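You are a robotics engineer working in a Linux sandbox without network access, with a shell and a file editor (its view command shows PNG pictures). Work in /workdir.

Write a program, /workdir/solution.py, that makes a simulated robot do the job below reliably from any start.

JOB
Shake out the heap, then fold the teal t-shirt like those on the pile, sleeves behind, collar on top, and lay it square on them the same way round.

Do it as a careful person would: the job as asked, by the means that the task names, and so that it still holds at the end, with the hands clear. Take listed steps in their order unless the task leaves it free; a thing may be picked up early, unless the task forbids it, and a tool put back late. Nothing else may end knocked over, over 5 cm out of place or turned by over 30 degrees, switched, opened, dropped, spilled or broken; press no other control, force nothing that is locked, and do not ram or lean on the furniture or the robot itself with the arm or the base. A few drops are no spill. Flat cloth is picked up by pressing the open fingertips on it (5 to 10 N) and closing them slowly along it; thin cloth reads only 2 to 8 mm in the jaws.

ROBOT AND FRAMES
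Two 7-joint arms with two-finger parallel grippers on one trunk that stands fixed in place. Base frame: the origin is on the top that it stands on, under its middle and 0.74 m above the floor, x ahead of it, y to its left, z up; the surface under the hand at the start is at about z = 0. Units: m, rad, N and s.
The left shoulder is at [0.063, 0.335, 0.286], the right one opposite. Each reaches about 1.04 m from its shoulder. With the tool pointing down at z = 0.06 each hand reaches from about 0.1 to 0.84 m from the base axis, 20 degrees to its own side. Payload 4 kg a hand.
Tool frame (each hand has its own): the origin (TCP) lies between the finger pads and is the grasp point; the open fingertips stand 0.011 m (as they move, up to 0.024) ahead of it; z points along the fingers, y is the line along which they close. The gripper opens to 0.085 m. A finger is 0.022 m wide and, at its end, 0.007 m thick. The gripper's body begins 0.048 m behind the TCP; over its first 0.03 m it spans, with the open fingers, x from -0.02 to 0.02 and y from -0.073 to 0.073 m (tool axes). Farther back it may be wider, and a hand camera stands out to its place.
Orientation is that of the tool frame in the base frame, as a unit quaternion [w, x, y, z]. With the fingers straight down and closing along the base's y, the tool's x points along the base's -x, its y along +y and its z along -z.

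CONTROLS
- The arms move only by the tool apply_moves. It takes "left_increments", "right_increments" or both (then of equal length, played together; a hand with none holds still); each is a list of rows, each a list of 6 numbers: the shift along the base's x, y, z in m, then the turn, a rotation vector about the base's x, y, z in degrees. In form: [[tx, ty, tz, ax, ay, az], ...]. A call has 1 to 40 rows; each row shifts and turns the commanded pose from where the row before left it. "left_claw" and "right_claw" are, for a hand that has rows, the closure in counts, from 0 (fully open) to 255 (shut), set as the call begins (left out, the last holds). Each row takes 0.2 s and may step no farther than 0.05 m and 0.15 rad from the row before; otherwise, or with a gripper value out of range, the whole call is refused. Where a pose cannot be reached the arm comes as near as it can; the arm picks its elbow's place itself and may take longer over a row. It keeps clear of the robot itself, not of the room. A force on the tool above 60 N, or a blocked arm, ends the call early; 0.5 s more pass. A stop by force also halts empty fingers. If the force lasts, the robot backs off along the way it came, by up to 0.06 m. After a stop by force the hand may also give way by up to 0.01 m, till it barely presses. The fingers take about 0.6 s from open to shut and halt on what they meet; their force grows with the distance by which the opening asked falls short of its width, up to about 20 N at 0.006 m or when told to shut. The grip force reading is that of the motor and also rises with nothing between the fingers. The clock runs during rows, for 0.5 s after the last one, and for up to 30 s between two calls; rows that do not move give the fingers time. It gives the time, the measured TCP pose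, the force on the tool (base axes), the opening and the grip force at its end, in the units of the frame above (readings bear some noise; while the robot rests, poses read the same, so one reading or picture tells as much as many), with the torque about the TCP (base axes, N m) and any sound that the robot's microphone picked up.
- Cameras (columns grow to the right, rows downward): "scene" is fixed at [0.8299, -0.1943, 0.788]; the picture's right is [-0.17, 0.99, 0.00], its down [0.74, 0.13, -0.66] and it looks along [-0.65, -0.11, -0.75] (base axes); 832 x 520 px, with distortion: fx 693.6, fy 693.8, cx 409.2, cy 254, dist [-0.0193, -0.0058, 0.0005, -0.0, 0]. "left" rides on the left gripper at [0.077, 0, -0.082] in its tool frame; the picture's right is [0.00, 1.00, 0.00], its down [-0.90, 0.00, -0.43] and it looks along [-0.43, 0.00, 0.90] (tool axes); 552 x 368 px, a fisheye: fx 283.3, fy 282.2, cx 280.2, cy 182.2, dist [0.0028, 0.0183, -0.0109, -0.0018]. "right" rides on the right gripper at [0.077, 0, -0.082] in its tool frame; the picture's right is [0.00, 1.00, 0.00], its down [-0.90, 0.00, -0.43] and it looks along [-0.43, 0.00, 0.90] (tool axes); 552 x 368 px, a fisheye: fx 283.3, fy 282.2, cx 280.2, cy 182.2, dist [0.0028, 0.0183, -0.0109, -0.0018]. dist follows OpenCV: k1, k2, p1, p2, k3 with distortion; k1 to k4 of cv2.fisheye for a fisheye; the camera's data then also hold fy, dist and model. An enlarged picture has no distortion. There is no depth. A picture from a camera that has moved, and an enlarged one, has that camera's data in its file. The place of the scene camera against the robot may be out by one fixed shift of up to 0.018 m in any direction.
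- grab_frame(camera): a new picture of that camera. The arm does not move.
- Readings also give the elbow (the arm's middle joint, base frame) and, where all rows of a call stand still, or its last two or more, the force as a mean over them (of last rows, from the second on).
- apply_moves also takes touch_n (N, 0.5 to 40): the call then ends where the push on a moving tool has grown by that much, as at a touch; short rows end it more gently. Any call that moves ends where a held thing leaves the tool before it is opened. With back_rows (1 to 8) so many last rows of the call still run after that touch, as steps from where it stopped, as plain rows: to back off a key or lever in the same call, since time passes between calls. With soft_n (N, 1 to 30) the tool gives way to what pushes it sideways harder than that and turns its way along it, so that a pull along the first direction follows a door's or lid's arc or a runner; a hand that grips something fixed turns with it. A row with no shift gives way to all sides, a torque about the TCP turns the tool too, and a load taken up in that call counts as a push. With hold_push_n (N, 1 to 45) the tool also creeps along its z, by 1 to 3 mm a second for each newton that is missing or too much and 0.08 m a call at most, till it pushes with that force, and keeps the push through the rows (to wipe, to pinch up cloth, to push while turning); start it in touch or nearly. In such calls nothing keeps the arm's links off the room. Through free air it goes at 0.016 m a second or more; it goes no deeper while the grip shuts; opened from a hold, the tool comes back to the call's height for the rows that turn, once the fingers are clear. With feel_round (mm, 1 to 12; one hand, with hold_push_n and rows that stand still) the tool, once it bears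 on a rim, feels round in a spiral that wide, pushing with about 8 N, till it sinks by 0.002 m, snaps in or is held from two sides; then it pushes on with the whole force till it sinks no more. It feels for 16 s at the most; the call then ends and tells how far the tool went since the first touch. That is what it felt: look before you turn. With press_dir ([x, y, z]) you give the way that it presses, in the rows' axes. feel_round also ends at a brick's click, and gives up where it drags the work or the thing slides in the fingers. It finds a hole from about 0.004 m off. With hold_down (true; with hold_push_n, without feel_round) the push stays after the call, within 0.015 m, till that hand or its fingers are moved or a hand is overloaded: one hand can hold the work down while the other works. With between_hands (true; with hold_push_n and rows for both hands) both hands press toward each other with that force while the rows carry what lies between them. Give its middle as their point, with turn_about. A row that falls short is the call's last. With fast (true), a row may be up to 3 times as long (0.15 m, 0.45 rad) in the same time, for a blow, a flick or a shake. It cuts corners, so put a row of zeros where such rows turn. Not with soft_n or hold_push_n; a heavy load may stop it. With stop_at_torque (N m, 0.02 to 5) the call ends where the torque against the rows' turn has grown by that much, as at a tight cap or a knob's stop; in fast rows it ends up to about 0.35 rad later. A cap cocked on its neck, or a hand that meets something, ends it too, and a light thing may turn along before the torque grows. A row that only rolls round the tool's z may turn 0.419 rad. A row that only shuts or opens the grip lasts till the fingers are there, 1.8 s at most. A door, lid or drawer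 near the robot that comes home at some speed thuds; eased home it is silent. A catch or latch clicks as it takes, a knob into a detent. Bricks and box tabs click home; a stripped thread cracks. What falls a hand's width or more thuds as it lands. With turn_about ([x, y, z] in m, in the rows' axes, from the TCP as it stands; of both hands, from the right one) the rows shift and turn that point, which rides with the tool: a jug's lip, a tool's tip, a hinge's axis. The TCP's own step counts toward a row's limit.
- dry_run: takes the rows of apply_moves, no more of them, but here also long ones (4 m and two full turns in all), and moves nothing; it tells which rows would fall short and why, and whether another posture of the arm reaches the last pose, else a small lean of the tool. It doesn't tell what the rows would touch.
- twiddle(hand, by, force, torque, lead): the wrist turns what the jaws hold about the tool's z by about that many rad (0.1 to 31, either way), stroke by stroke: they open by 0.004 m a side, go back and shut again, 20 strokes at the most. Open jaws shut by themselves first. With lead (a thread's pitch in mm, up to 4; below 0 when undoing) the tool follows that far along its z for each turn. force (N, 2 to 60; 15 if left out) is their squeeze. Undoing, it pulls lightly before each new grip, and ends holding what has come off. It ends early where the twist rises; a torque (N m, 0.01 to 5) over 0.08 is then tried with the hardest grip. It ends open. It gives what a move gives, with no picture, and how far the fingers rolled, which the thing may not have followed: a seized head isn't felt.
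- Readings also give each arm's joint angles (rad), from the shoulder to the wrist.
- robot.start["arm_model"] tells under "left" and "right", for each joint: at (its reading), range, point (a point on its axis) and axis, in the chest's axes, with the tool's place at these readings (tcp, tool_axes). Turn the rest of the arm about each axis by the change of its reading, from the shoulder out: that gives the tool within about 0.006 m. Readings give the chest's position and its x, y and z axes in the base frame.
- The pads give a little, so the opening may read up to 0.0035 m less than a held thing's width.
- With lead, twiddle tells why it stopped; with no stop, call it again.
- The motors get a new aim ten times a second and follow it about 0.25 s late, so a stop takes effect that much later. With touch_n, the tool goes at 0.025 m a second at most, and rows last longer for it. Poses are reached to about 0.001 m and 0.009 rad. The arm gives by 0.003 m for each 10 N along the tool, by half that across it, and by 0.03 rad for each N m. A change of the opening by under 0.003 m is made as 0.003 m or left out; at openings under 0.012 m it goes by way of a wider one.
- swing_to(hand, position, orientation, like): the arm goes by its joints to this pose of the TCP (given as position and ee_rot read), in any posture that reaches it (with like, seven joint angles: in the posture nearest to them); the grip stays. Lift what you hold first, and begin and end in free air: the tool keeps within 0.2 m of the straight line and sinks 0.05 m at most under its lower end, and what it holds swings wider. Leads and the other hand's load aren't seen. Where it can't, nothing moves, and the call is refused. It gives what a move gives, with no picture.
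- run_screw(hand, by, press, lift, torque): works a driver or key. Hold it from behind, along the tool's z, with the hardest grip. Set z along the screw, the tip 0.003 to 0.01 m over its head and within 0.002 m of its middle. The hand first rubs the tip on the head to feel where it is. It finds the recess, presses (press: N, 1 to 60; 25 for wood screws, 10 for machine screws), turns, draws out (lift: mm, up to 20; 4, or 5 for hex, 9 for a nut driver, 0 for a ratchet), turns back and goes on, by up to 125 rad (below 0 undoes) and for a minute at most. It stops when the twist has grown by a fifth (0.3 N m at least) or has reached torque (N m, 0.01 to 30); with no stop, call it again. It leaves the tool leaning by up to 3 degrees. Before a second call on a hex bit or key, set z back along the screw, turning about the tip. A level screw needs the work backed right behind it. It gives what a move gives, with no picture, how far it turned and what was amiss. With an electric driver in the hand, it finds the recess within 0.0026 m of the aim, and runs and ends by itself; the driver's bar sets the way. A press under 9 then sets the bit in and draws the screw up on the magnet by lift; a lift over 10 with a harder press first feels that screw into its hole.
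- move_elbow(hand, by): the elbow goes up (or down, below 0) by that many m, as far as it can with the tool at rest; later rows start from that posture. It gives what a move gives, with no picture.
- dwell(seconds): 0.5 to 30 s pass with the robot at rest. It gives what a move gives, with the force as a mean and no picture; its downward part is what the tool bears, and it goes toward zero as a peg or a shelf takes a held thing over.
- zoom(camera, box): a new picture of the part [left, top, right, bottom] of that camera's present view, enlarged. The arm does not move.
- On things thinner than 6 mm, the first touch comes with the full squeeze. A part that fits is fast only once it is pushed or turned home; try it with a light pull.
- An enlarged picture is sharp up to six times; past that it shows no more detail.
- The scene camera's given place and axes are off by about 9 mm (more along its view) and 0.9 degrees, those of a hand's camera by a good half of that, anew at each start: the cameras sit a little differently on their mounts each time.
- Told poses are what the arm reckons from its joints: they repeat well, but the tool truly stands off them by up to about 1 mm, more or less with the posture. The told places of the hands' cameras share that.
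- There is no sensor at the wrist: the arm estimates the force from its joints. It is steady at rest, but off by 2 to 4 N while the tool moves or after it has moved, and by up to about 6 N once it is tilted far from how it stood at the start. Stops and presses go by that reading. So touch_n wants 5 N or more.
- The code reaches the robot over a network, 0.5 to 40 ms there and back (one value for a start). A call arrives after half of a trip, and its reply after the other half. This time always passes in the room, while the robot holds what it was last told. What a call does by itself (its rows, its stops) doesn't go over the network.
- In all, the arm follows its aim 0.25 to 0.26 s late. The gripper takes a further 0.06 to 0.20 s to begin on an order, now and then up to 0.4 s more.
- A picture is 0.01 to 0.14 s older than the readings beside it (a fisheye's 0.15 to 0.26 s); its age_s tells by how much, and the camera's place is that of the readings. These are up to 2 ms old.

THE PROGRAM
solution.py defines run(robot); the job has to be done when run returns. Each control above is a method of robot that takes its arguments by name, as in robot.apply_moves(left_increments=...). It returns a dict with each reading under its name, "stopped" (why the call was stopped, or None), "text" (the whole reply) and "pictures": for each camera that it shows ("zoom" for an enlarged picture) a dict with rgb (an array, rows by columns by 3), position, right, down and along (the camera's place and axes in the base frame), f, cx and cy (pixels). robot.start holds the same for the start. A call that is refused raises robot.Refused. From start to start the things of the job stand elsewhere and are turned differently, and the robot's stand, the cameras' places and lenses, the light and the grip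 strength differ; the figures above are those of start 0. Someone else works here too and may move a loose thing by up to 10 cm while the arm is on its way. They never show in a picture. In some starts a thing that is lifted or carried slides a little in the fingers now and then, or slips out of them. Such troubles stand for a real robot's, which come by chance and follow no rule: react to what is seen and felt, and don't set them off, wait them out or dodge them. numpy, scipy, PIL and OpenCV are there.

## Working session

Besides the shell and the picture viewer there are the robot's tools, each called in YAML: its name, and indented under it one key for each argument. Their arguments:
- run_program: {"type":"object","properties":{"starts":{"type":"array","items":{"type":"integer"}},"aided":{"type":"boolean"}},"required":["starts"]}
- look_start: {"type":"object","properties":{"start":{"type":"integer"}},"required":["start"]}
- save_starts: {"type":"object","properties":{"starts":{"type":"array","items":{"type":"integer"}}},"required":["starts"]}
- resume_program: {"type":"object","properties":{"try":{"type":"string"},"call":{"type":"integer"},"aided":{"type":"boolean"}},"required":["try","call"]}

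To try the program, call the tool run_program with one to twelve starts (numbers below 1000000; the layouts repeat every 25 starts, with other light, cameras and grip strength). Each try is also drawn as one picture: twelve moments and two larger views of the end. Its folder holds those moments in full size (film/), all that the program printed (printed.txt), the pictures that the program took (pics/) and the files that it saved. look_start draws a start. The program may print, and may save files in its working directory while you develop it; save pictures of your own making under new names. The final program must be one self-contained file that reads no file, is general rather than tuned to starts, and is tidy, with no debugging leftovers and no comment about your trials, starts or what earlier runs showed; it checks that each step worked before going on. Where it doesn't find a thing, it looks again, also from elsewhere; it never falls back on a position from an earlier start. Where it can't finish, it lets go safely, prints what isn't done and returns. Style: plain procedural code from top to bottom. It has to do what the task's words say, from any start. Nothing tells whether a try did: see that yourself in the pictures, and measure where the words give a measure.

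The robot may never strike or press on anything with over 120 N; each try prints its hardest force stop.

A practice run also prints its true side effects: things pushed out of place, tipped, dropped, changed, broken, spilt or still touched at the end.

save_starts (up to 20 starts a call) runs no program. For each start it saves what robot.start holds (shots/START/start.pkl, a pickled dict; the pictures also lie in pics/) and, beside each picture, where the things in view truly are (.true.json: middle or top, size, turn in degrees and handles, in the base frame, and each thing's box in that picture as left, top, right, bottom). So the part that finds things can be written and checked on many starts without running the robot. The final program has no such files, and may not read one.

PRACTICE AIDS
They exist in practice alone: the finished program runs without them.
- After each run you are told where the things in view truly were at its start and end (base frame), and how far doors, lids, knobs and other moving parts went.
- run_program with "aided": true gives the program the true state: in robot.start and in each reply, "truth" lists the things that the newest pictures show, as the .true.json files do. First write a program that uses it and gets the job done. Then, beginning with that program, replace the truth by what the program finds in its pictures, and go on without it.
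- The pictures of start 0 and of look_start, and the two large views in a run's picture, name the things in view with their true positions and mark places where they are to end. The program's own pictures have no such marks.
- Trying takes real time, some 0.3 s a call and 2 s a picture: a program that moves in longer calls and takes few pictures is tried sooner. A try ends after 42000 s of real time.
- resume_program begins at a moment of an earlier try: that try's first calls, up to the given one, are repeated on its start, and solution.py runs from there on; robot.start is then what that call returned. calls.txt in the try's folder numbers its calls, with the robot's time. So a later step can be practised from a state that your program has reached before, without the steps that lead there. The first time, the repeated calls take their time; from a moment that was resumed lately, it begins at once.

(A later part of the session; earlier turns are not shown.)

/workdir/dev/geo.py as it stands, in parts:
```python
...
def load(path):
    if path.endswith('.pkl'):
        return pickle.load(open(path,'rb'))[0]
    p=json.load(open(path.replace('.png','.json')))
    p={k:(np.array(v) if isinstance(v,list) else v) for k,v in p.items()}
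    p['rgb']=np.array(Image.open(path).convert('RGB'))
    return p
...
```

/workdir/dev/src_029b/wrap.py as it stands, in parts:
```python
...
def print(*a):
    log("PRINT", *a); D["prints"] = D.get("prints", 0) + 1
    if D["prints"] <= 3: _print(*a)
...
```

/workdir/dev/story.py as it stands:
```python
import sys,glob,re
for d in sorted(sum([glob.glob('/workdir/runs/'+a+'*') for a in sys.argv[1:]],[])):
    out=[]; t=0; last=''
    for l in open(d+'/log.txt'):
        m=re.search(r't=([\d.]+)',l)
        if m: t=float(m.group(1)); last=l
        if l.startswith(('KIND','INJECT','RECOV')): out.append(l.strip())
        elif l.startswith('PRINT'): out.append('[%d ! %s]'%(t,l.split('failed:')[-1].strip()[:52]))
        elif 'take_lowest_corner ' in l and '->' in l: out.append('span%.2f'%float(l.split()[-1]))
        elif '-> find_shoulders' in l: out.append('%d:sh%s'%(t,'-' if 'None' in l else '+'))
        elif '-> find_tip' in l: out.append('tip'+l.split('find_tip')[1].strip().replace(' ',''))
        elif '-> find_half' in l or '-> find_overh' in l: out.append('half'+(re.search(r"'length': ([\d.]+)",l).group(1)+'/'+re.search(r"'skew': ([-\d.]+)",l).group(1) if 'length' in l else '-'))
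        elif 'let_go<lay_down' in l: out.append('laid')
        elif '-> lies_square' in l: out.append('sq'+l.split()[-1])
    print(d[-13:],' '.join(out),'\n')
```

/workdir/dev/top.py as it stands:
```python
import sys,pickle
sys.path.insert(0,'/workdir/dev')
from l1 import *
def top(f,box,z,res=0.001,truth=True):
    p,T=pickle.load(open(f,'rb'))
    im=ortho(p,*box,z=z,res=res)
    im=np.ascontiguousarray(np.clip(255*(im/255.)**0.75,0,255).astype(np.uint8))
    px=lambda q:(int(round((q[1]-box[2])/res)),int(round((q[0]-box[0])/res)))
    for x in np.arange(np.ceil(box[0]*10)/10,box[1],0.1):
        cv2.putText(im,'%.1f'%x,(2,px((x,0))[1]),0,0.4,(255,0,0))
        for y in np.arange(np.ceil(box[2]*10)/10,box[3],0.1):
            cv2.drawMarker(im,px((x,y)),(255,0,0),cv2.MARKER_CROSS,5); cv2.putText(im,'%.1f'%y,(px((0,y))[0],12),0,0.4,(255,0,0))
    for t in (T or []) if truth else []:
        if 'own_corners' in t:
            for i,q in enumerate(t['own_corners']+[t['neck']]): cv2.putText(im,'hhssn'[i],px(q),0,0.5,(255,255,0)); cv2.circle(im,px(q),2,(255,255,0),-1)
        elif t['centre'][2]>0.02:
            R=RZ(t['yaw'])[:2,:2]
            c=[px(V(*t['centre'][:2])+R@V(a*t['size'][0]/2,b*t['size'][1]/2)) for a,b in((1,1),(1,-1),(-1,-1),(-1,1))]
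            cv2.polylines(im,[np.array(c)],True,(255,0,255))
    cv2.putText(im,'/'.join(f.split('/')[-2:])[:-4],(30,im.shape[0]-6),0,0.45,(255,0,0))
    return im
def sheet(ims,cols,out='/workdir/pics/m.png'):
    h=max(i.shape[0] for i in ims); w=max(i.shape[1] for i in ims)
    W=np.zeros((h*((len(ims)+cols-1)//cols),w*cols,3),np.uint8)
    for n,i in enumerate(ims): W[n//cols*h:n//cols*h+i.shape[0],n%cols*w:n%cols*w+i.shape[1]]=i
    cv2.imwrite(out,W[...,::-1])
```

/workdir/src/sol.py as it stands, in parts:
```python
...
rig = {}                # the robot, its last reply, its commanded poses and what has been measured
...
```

run_program:
  starts: [1302,1303,1306,1318,1327,1328,1331,1343,1352,1353,1368,1393]
  aided: true

```text
start 1302: the program ran to its end; ended at 317 s after 141 calls; force stops 0; side effects: staff tee is still touched; picture: runs/031_start1302/film.png
truly, at the start (base frame, m): teal t-shirt middle [-0.188, 0.038, 0.041], its own corners (two of the hem, then the upper outer ends) [[-0.246, -0.038, 0.009], [-0.198, 0.06, 0.001], [-0.173, -0.099, 0.008], [-0.287, 0.03, 0.001]], the middle of its top edge [-0.088, 0.089, 0.004], 12% lying open
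truly, at the end (base frame, m): teal t-shirt middle [-0.405, -0.05, 0.546], its own corners (two of the hem, then the upper outer ends) [[-0.35, 0.043, 0.413], [-0.381, 0.042, 0.192], [-0.408, -0.112, 0.269], [-0.394, -0.056, 0.881]], the middle of its top edge [-0.314, -0.071, 0.611], 8% lying open
dev time limit

start 1303: the program ran to its end; ended at 274 s after 119 calls; force stops 0; side effects: staff tee is still touched; picture: runs/031_start1303/film.png
truly, at the start (base frame, m): teal t-shirt middle [-0.188, 0.038, 0.041], its own corners (two of the hem, then the upper outer ends) [[-0.246, -0.038, 0.009], [-0.198, 0.06, 0.001], [-0.173, -0.099, 0.008], [-0.287, 0.03, 0.001]], the middle of its top edge [-0.088, 0.089, 0.004], 12% lying open
truly, at the end (base frame, m): teal t-shirt middle [-0.391, -0.073, 0.455], its own corners (two of the hem, then the upper outer ends) [[-0.429, -0.105, 0.081], [-0.332, -0.152, 0.313], [-0.385, -0.087, 0.879], [-0.356, -0.026, 0.192]], the middle of its top edge [-0.348, -0.155, 0.542], 6% lying open
dev time limit

start 1306: the program ran to its end; ended at 331 s after 151 calls; force stops 0; side effects: none; picture: runs/031_start1306/film.png
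truly, at the start (base frame, m): teal t-shirt middle [-0.188, 0.038, 0.041], its own corners (two of the hem, then the upper outer ends) [[-0.246, -0.038, 0.009], [-0.198, 0.06, 0.001], [-0.173, -0.099, 0.008], [-0.287, 0.03, 0.001]], the middle of its top edge [-0.088, 0.089, 0.004], 12% lying open
truly, at the end (base frame, m): teal t-shirt middle [-0.521, -0.253, 0.051], its own corners (two of the hem, then the upper outer ends) [[-0.39, -0.326, 0.041], [-0.468, -0.376, 0.041], [-0.471, -0.271, 0.04], [-0.521, -0.325, 0.049]], the middle of its top edge [-0.378, -0.378, 0.041], 30% lying open; folded teal t-shirt middle [-0.499, -0.268, 0.029], turned -134.0 degrees; folded teal t-shirt middle [-0.484, -0.278, 0.009], turned -137.0 degrees
The shirt lies folded on the pile.

start 1318: the program ran to its end; ended at 316 s after 150 calls; force stops 0; side effects: none; picture: runs/031_start1318/film.png
truly, at the start (base frame, m): teal t-shirt middle [-0.188, 0.038, 0.041], its own corners (two of the hem, then the upper outer ends) [[-0.246, -0.038, 0.009], [-0.198, 0.06, 0.001], [-0.173, -0.099, 0.008], [-0.287, 0.03, 0.001]], the middle of its top edge [-0.088, 0.089, 0.004], 12% lying open
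truly, at the end (base frame, m): teal t-shirt middle [-0.527, -0.251, 0.05], its own corners (two of the hem, then the upper outer ends) [[-0.37, -0.32, 0.041], [-0.475, -0.361, 0.043], [-0.465, -0.253, 0.04], [-0.504, -0.313, 0.046]], the middle of its top edge [-0.39, -0.388, 0.046], 31% lying open; folded teal t-shirt middle [-0.503, -0.267, 0.029], turned -133.0 degrees; folded teal t-shirt middle [-0.487, -0.275, 0.009], turned -136.0 degrees
The shirt lies folded on the pile.

start 1327: the program ran to its end; ended at 349 s after 157 calls; force stops 0; side effects: staff tee is still touched; picture: runs/031_start1327/film.png
truly, at the start (base frame, m): teal t-shirt middle [-0.188, 0.038, 0.041], its own corners (two of the hem, then the upper outer ends) [[-0.246, -0.038, 0.009], [-0.198, 0.06, 0.001], [-0.173, -0.099, 0.008], [-0.287, 0.03, 0.001]], the middle of its top edge [-0.088, 0.089, 0.004], 12% lying open
truly, at the end (base frame, m): teal t-shirt middle [-0.391, -0.065, 0.479], its own corners (two of the hem, then the upper outer ends) [[-0.483, -0.018, 0.36], [-0.443, -0.04, 0.127], [-0.349, -0.011, 0.195], [-0.385, -0.072, 0.887]], the middle of its top edge [-0.416, 0.021, 0.537], 9% lying open
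A step failed: the fingers got no hold
dev time limit

start 1328: the program ran to its end; ended at 320 s after 149 calls; force stops 0; side effects: none; picture: runs/031_start1328/film.png
truly, at the start (base frame, m): teal t-shirt middle [-0.188, 0.038, 0.041], its own corners (two of the hem, then the upper outer ends) [[-0.246, -0.038, 0.009], [-0.198, 0.06, 0.001], [-0.173, -0.099, 0.008], [-0.287, 0.03, 0.001]], the middle of its top edge [-0.088, 0.089, 0.004], 12% lying open
truly, at the end (base frame, m): teal t-shirt middle [-0.551, -0.28, 0.051], its own corners (two of the hem, then the upper outer ends) [[-0.408, -0.338, 0.043], [-0.508, -0.386, 0.048], [-0.496, -0.3, 0.04], [-0.548, -0.367, 0.049]], the middle of its top edge [-0.392, -0.402, 0.041], 30% lying open; folded teal t-shirt middle [-0.526, -0.289, 0.029], turned -132.0 degrees; folded teal t-shirt middle [-0.51, -0.295, 0.009], turned -135.0 degrees
The shirt lies folded on the pile.

start 1331: the program ran to its end; ended at 296 s after 143 calls; force stops 0; side effects: staff tee is still touched; picture: runs/031_start1331/film.png
truly, at the start (base frame, m): teal t-shirt middle [-0.188, 0.038, 0.041], its own corners (two of the hem, then the upper outer ends) [[-0.246, -0.038, 0.009], [-0.198, 0.06, 0.001], [-0.173, -0.099, 0.008], [-0.287, 0.03, 0.001]], the middle of its top edge [-0.088, 0.089, 0.004], 12% lying open
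truly, at the end (base frame, m): teal t-shirt middle [-0.403, -0.056, 0.492], its own corners (two of the hem, then the upper outer ends) [[-0.429, 0.044, 0.368], [-0.458, 0.034, 0.148], [-0.321, -0.13, 0.212], [-0.389, -0.071, 0.873]], the middle of its top edge [-0.34, -0.023, 0.529], 8% lying open
dev time limit

start 1343: the program ran to its end; ended at 294 s after 137 calls; force stops 0; side effects: staff tee is still touched; picture: runs/031_start1343/film.png
truly, at the start (base frame, m): teal t-shirt middle [-0.188, 0.038, 0.041], its own corners (two of the hem, then the upper outer ends) [[-0.246, -0.038, 0.009], [-0.198, 0.06, 0.001], [-0.173, -0.099, 0.008], [-0.287, 0.03, 0.001]], the middle of its top edge [-0.088, 0.089, 0.004], 12% lying open
truly, at the end (base frame, m): teal t-shirt middle [-0.405, -0.043, 0.552], its own corners (two of the hem, then the upper outer ends) [[-0.406, -0.073, 0.881], [-0.439, -0.141, 0.563], [-0.353, -0.024, 0.253], [-0.475, -0.06, 0.443]], the middle of its top edge [-0.379, -0.088, 0.292], 7% lying open
dev time limit

start 1352: the program ran to its end; ended at 261 s after 119 calls; force stops 0; side effects: staff tee is still touched; picture: runs/031_start1352/film.png
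truly, at the start (base frame, m): teal t-shirt middle [-0.188, 0.038, 0.041], its own corners (two of the hem, then the upper outer ends) [[-0.246, -0.038, 0.009], [-0.198, 0.06, 0.001], [-0.173, -0.099, 0.008], [-0.287, 0.03, 0.001]], the middle of its top edge [-0.088, 0.089, 0.004], 12% lying open
truly, at the end (base frame, m): teal t-shirt middle [-0.388, -0.065, 0.46], its own corners (two of the hem, then the upper outer ends) [[-0.441, -0.047, 0.082], [-0.344, -0.122, 0.324], [-0.391, -0.064, 0.894], [-0.308, -0.071, 0.207]], the middle of its top edge [-0.376, -0.095, 0.542], 6% lying open
dev time limit

start 1353: the program ran to its end; ended at 265 s after 120 calls; force stops 0; side effects: staff tee is still touched; picture: runs/031_start1353/film.png
truly, at the start (base frame, m): teal t-shirt middle [-0.188, 0.038, 0.041], its own corners (two of the hem, then the upper outer ends) [[-0.246, -0.038, 0.009], [-0.198, 0.06, 0.001], [-0.173, -0.099, 0.008], [-0.287, 0.03, 0.001]], the middle of its top edge [-0.088, 0.089, 0.004], 12% lying open
truly, at the end (base frame, m): teal t-shirt middle [-0.394, -0.073, 0.45], its own corners (two of the hem, then the upper outer ends) [[-0.36, -0.057, 0.08], [-0.428, -0.111, 0.328], [-0.384, -0.083, 0.891], [-0.404, -0.001, 0.183]], the middle of its top edge [-0.342, -0.109, 0.523], 6% lying open
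dev time limit

start 1368: the program ran to its end; ended at 313 s after 139 calls; force stops 0; side effects: staff tee is still touched; picture: runs/031_start1368/film.png
truly, at the start (base frame, m): teal t-shirt middle [-0.188, 0.038, 0.041], its own corners (two of the hem, then the upper outer ends) [[-0.246, -0.038, 0.009], [-0.198, 0.06, 0.001], [-0.173, -0.099, 0.008], [-0.287, 0.03, 0.001]], the middle of its top edge [-0.088, 0.089, 0.004], 12% lying open
truly, at the end (base frame, m): teal t-shirt middle [-0.399, -0.064, 0.512], its own corners (two of the hem, then the upper outer ends) [[-0.471, 0.0, 0.388], [-0.491, -0.03, 0.162], [-0.318, -0.119, 0.23], [-0.381, -0.088, 0.86]], the middle of its top edge [-0.354, 0.0, 0.543], 8% lying open
dev time limit

start 1393: the program ran to its end; ended at 309 s after 153 calls; force stops 0; side effects: none; picture: runs/031_start1393/film.png
truly, at the start (base frame, m): teal t-shirt middle [-0.188, 0.038, 0.041], its own corners (two of the hem, then the upper outer ends) [[-0.246, -0.038, 0.009], [-0.198, 0.06, 0.001], [-0.173, -0.099, 0.008], [-0.287, 0.03, 0.001]], the middle of its top edge [-0.088, 0.089, 0.004], 12% lying open
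truly, at the end (base frame, m): teal t-shirt middle [-0.517, -0.26, 0.051], its own corners (two of the hem, then the upper outer ends) [[-0.391, -0.323, 0.041], [-0.45, -0.39, 0.045], [-0.436, -0.286, 0.04], [-0.522, -0.321, 0.051]], the middle of its top edge [-0.367, -0.379, 0.042], 29% lying open; folded teal t-shirt middle [-0.503, -0.267, 0.029], turned -133.0 degrees; folded teal t-shirt middle [-0.487, -0.275, 0.009], turned -136.0 degrees
The shirt lies folded on the pile.
```

```bash
cd /workdir/dev; python story.py 031 | grep -v '^$' | cut -c1-200; cat > tr4.py <<'E'
import sys,glob,re,pickle,os; sys.path.insert(0,'/workdir/dev')
from top import *
np.set_printoptions(precision=2,suppress=True,linewidth=200)
out={}; ims={}
for d in sorted(glob.glob('/workdir/runs/'+sys.argv[1]+'*')):
    for n,f in enumerate(sorted(glob.glob(d+'/p*_v?.pkl'))):
        p,T=pickle.load(open(f,'rb')); rig=p['rig']; t=[t for t in T if 'own_corners' in t]
        tcp,F=rig['aim'][rig['lead']]; tip=tcp+0.024*F[:,2]
        u=np.array([0.68,-0.15])-tip[:2]; u/=np.linalg.norm(u); R=np.array([u,[-u[1],u[0]]])
        C=np.array(t[0]['own_corners']+[t[0]['neck']]); L=(C[:,:2]-tip[:2])@R.T
        out.setdefault(f[-5],[]).append('%s #%d h%s z%.2f s%s z%.2f n%s nz %.2f sep %.2f'%(d[-4:],n,L[0],C[0,2],L[3],C[3,2],L[4],tip[2]-C[4,2],L[0,0]-L[3,0]))
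        im=cv2.resize(np.clip(255*(p['rgb'][150:368,190:370]/255.)**0.6,0,255).astype(np.uint8),None,fx=0.8,fy=0.8,interpolation=cv2.INTER_AREA); cv2.putText(im,'v%s %s #%d'%(f[-5],d[-4:],n),(3,12),0,0.4,(255,0,0)); ims.setdefault(f[-5],[]).append(im)
for k in sorted(out): print('V',k); print(*out[k],sep='\n')
N=max(map(len,ims.values())); sheet(sum([ims[k]+[0*im]*(N-len(ims[k])) for k in sorted(ims)],[]),N)
E
python tr4.py 031
```

```text
031_start1302 tip[0.228,-0.226] 239:sh+ half0.4169/0 tip[0.32,-0.216] [317 ! PRINT dev time limit] 
031_start1303 tip[0.236,-0.226] 245:sh- tip[0.012,-0.046] [273 ! PRINT dev time limit] 
031_start1306 tip[0.23,-0.222] 247:sh+ half0.355/0 sqTrue [331 ! PRINT The shirt lies folded on the pile.] 
031_start1318 tip[0.236,-0.226] 231:sh+ half0.3508/0 sqTrue [316 ! PRINT The shirt lies folded on the pile.] 
031_start1327 tip[0.23,-0.222] 240:sh+ half0.3723/0 [312 ! the fingers got no hold] half0.3878/0 tip[0.32,-0.188] [349 ! PRINT dev time limit] 
031_start1328 tip[0.236,-0.224] 235:sh+ half0.3679/0 sqTrue [319 ! PRINT The shirt lies folded on the pile.] 
031_start1331 tip[0.23,-0.226] 227:sh+ half0.4349/0 tip[0.362,-0.244] [296 ! PRINT dev time limit] 
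031_start1343 tip[0.236,-0.224] 234:sh- tip[0.52,-0.576] laid [294 ! PRINT dev time limit] 
031_start1352 tip[0.234,-0.222] 235:sh- tip[0.016,-0.05] [261 ! PRINT dev time limit] 
031_start1353 tip[0.236,-0.224] 238:sh- tip[0.018,-0.04] [264 ! PRINT dev time limit] 
031_start1368 tip[0.238,-0.226] 238:sh+ half0.3978/0 tip[0.38,-0.258] [313 ! PRINT dev time limit] 
031_start1393 tip[0.238,-0.226] 223:sh+ half0.3505/0 sqTrue [309 ! PRINT The shirt lies folded on the pile.] 
V 0
1302 #0 h[0.18 0.05] z0.00 s[ 0.09 -0.02] z0.00 n[-0.08  0.01] nz 0.30 sep 0.09
1303 #3 h[0.21 0.05] z0.00 s[ 0.09 -0.03] z0.00 n[-0.08 -0.01] nz 0.31 sep 0.12
1306 #3 h[0.18 0.01] z0.00 s[ 0.08 -0.03] z0.00 n[-0.07  0.01] nz 0.31 sep 0.10
1318 #2 h[0.17 0.02] z0.00 s[ 0.08 -0.03] z0.00 n[-0.08 -0.02] nz 0.30 sep 0.08
1327 #1 h[0.17 0.03] z0.00 s[ 0.09 -0.02] z0.01 n[-0.08 -0.  ] nz 0.30 sep 0.08
1328 #0 h[0.15 0.  ] z0.00 s[0.11 0.01] z0.01 n[-0.06 -0.02] nz 0.30 sep 0.04
1331 #3 h[0.18 0.03] z0.00 s[ 0.08 -0.03] z0.00 n[-0.09 -0.01] nz 0.30 sep 0.10
1343 #2 h[0.19 0.03] z0.00 s[ 0.07 -0.03] z0.00 n[-0.08  0.02] nz 0.30 sep 0.12
1352 #2 h[0.19 0.06] z0.01 s[ 0.09 -0.02] z0.00 n[-0.08 -0.02] nz 0.30 sep 0.11
1353 #1 h[ 0.16 -0.  ] z0.00 s[ 0.1  -0.03] z0.02 n[-0.06  0.02] nz 0.30 sep 0.06
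1368 #0 h[0.16 0.03] z0.00 s[ 0.11 -0.  ] z0.01 n[-0.06 -0.02] nz 0.29 sep 0.05
V 1
1302 #1 h[ 0.13 -0.  ] z0.00 s[0.09 0.01] z0.01 n[-0.06 -0.06] nz 0.31 sep 0.04
1303 #0 h[ 0.13 -0.06] z0.00 s[0.06 0.01] z0.00 n[-0.04 -0.07] nz 0.30 sep 0.08
1306 #4 h[ 0.14 -0.01] z0.00 s[ 0.08 -0.01] z0.01 n[-0.05 -0.06] nz 0.32 sep 0.06
1318 #3 h[ 0.11 -0.03] z0.00 s[0.07 0.01] z0.01 n[-0.05 -0.07] nz 0.31 sep 0.04
1327 #2 h[ 0.12 -0.  ] z0.00 s[ 0.09 -0.01] z0.01 n[-0.06 -0.06] nz 0.30 sep 0.03
1328 #4 h[ 0.18 -0.04] z0.01 s[0.07 0.04] z0.00 n[-0.   -0.09] nz 0.33 sep 0.11
1331 #0 h[ 0.1  -0.05] z0.00 s[0.03 0.03] z0.00 n[-0.03 -0.07] nz 0.30 sep 0.07
1343 #3 h[ 0.12 -0.01] z0.00 s[0.05 0.01] z0.01 n[-0.06 -0.06] nz 0.31 sep 0.06
1352 #4 h[0.11 0.01] z0.00 s[0.09 0.02] z0.01 n[-0.05 -0.07] nz 0.31 sep 0.02
1353 #2 h[ 0.14 -0.03] z0.01 s[0.07 0.04] z0.00 n[-0.03 -0.07] nz 0.31 sep 0.07
1368 #1 h[0.11 0.  ] z0.00 s[0.07 0.01] z0.01 n[-0.04 -0.07] nz 0.30 sep 0.04
1393 #0 h[ 0.11 -0.05] z0.00 s[0.01 0.04] z0.00 n[-0.01 -0.07] nz 0.30 sep 0.10
1393 #4 h[ 0.16 -0.03] z0.01 s[0.04 0.04] z0.00 n[-0.02 -0.08] nz 0.33 sep 0.13
V 2
1302 #4 h[0.14 0.06] z0.00 s[ 0.09 -0.01] z0.00 n[-0.08 -0.01] nz 0.32 sep 0.05
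1303 #1 h[ 0.14 -0.  ] z0.00 s[ 0.07 -0.01] z0.02 n[-0.08 -0.02] nz 0.30 sep 0.06
1306 #0 h[ 0.13 -0.01] z0.00 s[0.1  0.03] z0.00 n[-0.05 -0.03] nz 0.31 sep 0.02
1318 #4 h[0.13 0.  ] z0.00 s[ 0.08 -0.01] z0.01 n[-0.08 -0.02] nz 0.30 sep 0.06
1327 #3 h[0.13 0.02] z0.00 s[ 0.09 -0.  ] z0.01 n[-0.07 -0.02] nz 0.30 sep 0.04
1328 #1 h[0.12 0.  ] z0.00 s[ 0.07 -0.01] z0.01 n[-0.07 -0.02] nz 0.30 sep 0.05
1331 #4 h[0.15 0.03] z0.00 s[ 0.08 -0.01] z0.00 n[-0.08 -0.02] nz 0.30 sep 0.07
1343 #0 h[0.08 0.01] z0.00 s[0.07 0.04] z0.01 n[-0.06 -0.03] nz 0.30 sep 0.01
1352 #3 h[0.16 0.06] z0.01 s[ 0.06 -0.01] z0.00 n[-0.08 -0.02] nz 0.30 sep 0.10
1353 #4 h[0.12 0.04] z0.00 s[ 0.06 -0.02] z0.01 n[-0.07 -0.01] nz 0.31 sep 0.06
1368 #2 h[0.12 0.01] z0.00 s[ 0.07 -0.  ] z0.01 n[-0.07 -0.02] nz 0.30 sep 0.05
1393 #1 h[0.1 0. ] z0.00 s[0.07 0.01] z0.01 n[-0.07 -0.  ] nz 0.30 sep 0.03
V 3
1302 #2 h[0.18 0.06] z0.01 s[ 0.09 -0.04] z0.00 n[-0.06  0.01] nz 0.30 sep 0.08
1303 #4 h[0.17 0.02] z0.00 s[ 0.09 -0.03] z0.00 n[-0.07  0.01] nz 0.31 sep 0.08
1306 #1 h[0.11 0.01] z0.00 s[ 0.08 -0.03] z0.01 n[-0.06  0.02] nz 0.30 sep 0.03
1318 #0 h[0.12 0.07] z0.02 s[ 0.06 -0.02] z0.01 n[-0.06  0.03] nz 0.29 sep 0.06
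1327 #4 h[0.14 0.03] z0.00 s[ 0.09 -0.  ] z0.00 n[-0.06  0.  ] nz 0.30 sep 0.04
1328 #2 h[ 0.12 -0.  ] z0.00 s[ 0.07 -0.01] z0.01 n[-0.06 -0.  ] nz 0.30 sep 0.05
1331 #1 h[0.1  0.03] z0.00 s[ 0.06 -0.01] z0.01 n[-0.06  0.01] nz 0.29 sep 0.04
1343 #4 h[0.13 0.05] z0.00 s[0.09 0.01] z0.01 n[-0.07 -0.  ] nz 0.29 sep 0.04
1352 #0 h[0.14 0.05] z0.01 s[ 0.07 -0.02] z0.01 n[-0.07 -0.  ] nz 0.28 sep 0.07
1353 #3 h[0.12 0.01] z0.00 s[ 0.05 -0.04] z0.00 n[-0.06  0.04] nz 0.29 sep 0.07
1368 #4 h[0.14 0.03] z0.00 s[ 0.08 -0.03] z0.00 n[-0.07 -0.  ] nz 0.29 sep 0.06
1393 #2 h[0.1 0. ] z0.00 s[ 0.05 -0.01] z0.01 n[-0.06  0.02] nz 0.30 sep 0.05
V 4
1302 #3 h[ 0.18 -0.1 ] z0.00 s[0.01 0.03] z0.00 n[ 0.05 -0.08] nz 0.30 sep 0.17
1303 #2 h[ 0.21 -0.08] z0.01 s[0.03 0.01] z0.00 n[ 0.05 -0.08] nz 0.30 sep 0.18
1306 #2 h[ 0.16 -0.03] z0.01 s[0.05 0.03] z0.00 n[ 0.02 -0.09] nz 0.30 sep 0.11
1318 #1 h[ 0.13 -0.1 ] z0.00 s[0.04 0.01] z0.00 n[ 0.02 -0.09] nz 0.29 sep 0.09
1327 #0 h[ 0.14 -0.1 ] z0.02 s[0.01 0.01] z0.00 n[ 0.06 -0.08] nz 0.29 sep 0.13
1328 #3 h[ 0.22 -0.07] z0.01 s[-0.01  0.04] z0.00 n[ 0.1  -0.06] nz 0.33 sep 0.22
1331 #2 h[ 0.18 -0.09] z0.00 s[-0.01  0.01] z0.00 n[ 0.06 -0.06] nz 0.30 sep 0.18
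1343 #1 h[ 0.14 -0.07] z0.02 s[0.01 0.01] z0.00 n[ 0.06 -0.07] nz 0.29 sep 0.13
1352 #1 h[ 0.12 -0.09] z0.00 s[0.03 0.01] z0.00 n[ 0.04 -0.09] nz 0.29 sep 0.09
1353 #0 h[ 0.19 -0.09] z0.01 s[0.02 0.03] z0.01 n[ 0.06 -0.05] nz 0.29 sep 0.17
1368 #3 h[ 0.18 -0.08] z0.00 s[0.   0.01] z0.00 n[ 0.07 -0.06] nz 0.29 sep 0.17
1393 #3 h[ 0.19 -0.09] z0.01 s[-0.    0.01] z0.00 n[ 0.05 -0.07] nz 0.30 sep 0.19
```

View /workdir/pics/m.png

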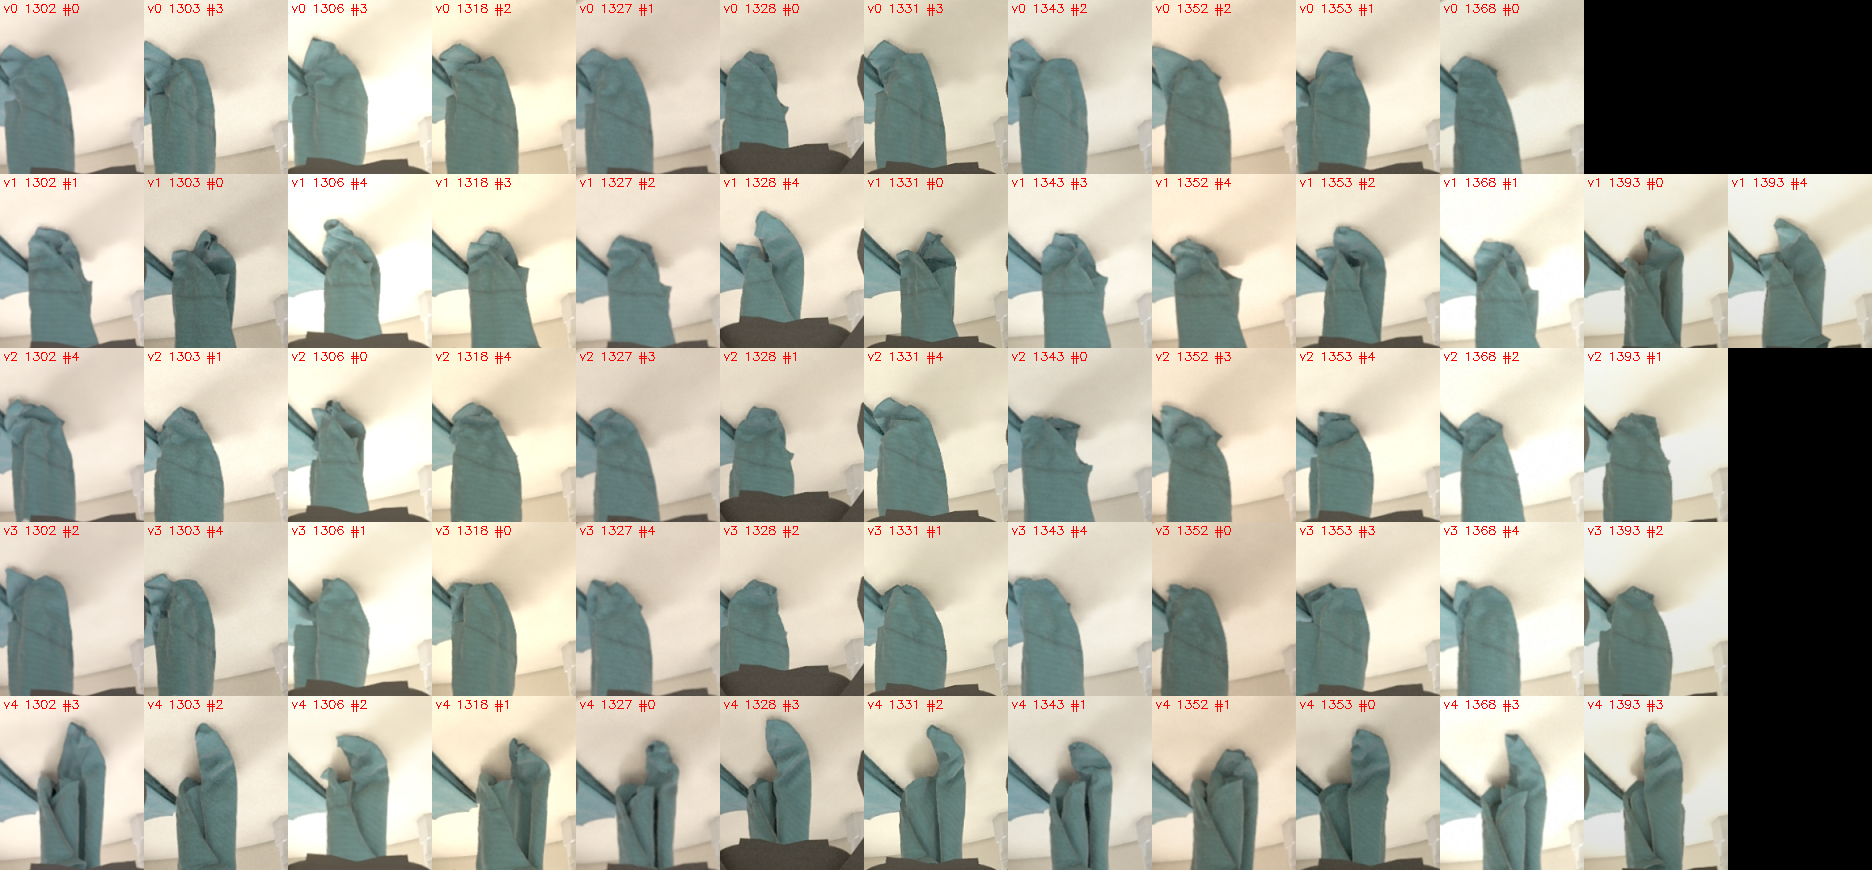

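```bash
cd /workdir; ls; ls src dev runs | head -150; wc -l src/*.py
```

```text
dev
pics
runs
shots
solution.py
src
start0
dev:
area.py
bias.py
both.py
bulge.py
cmpv.py
crop.py
e1.py
e2.py
e3.py
e4.py
e5.py
edges.py
emu.py
fin.py
fuzz.py
geo.py
half.py
heapv.py
hem.py
hsk.py
ikfit.py
jaw.py
kin0.py
l0.py
l1.py
l2.py
lamp.py
leans.py
lg.sh
lib0.py
lost.py
m10.py
m11.py
m12.py
m5.py
m6.py
m7.py
m8.py
m9.py
maskdiff.py
md2.py
mock.py
mock2.py
mockx.py
mont.py
names.py
nosh.py
off.py
optchk.py
pin.py
plan1.py
raw.py
rev.py
run1.py
seq.py
sol_029.py
sol_030.py
sol_b.py
spots.py
sq.py
src_010
src_017
src_024
src_028
src_029b
story.py
sum.sh
sw.py
sw2.py
tint.py
top.py
tr2.py
tr3.py
tr4.py
trail.py
trip.py
tv.py

runs:
004_start0
005_start0
005_start1
005_start4
006_start0
006_start1
006_start10
006_start4
006_start5
006_start7
006_start8
006_start9
007_start0
007_start1
007_start4
007_start5
008_start0
009_start5
010_start107
010_start108
010_start109
010_start112
010_start135
010_start136
010_start138
010_start141
010_start164
010_start165
010_start167
010_start171
011_start108
011_start109
012_start108
012_start109
013_start107
013_start108
013_start112
013_start135
013_start138
013_start141
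013_start165
013_start171
014_start107
014_start112
014_start135
014_start141
014_start165
014_start171
015_start200
015_start204
015_start211
015_start229
015_start233
015_start238
015_start255
015_start262
015_start270
015_start276
015_start285
015_start297
016_start307
016_start309
016_start314
016_start340
016_start341
016_start342
016_start369
016_start371
016_start373
016_start383
   386 src/a_motion.py
   268 src/b_see.py
   399 src/c_job.py
  1053 src/sol.py
    64 src/wrap.py
    21 src/x1.py
    29 src/x2.py
    22 src/x3.py
    31 src/x4.py
    53 src/x5.py
    52 src/x6.py
     3 src/x7.py
    35 src/x8.py
    30 src/x9.py
  2446 total
```

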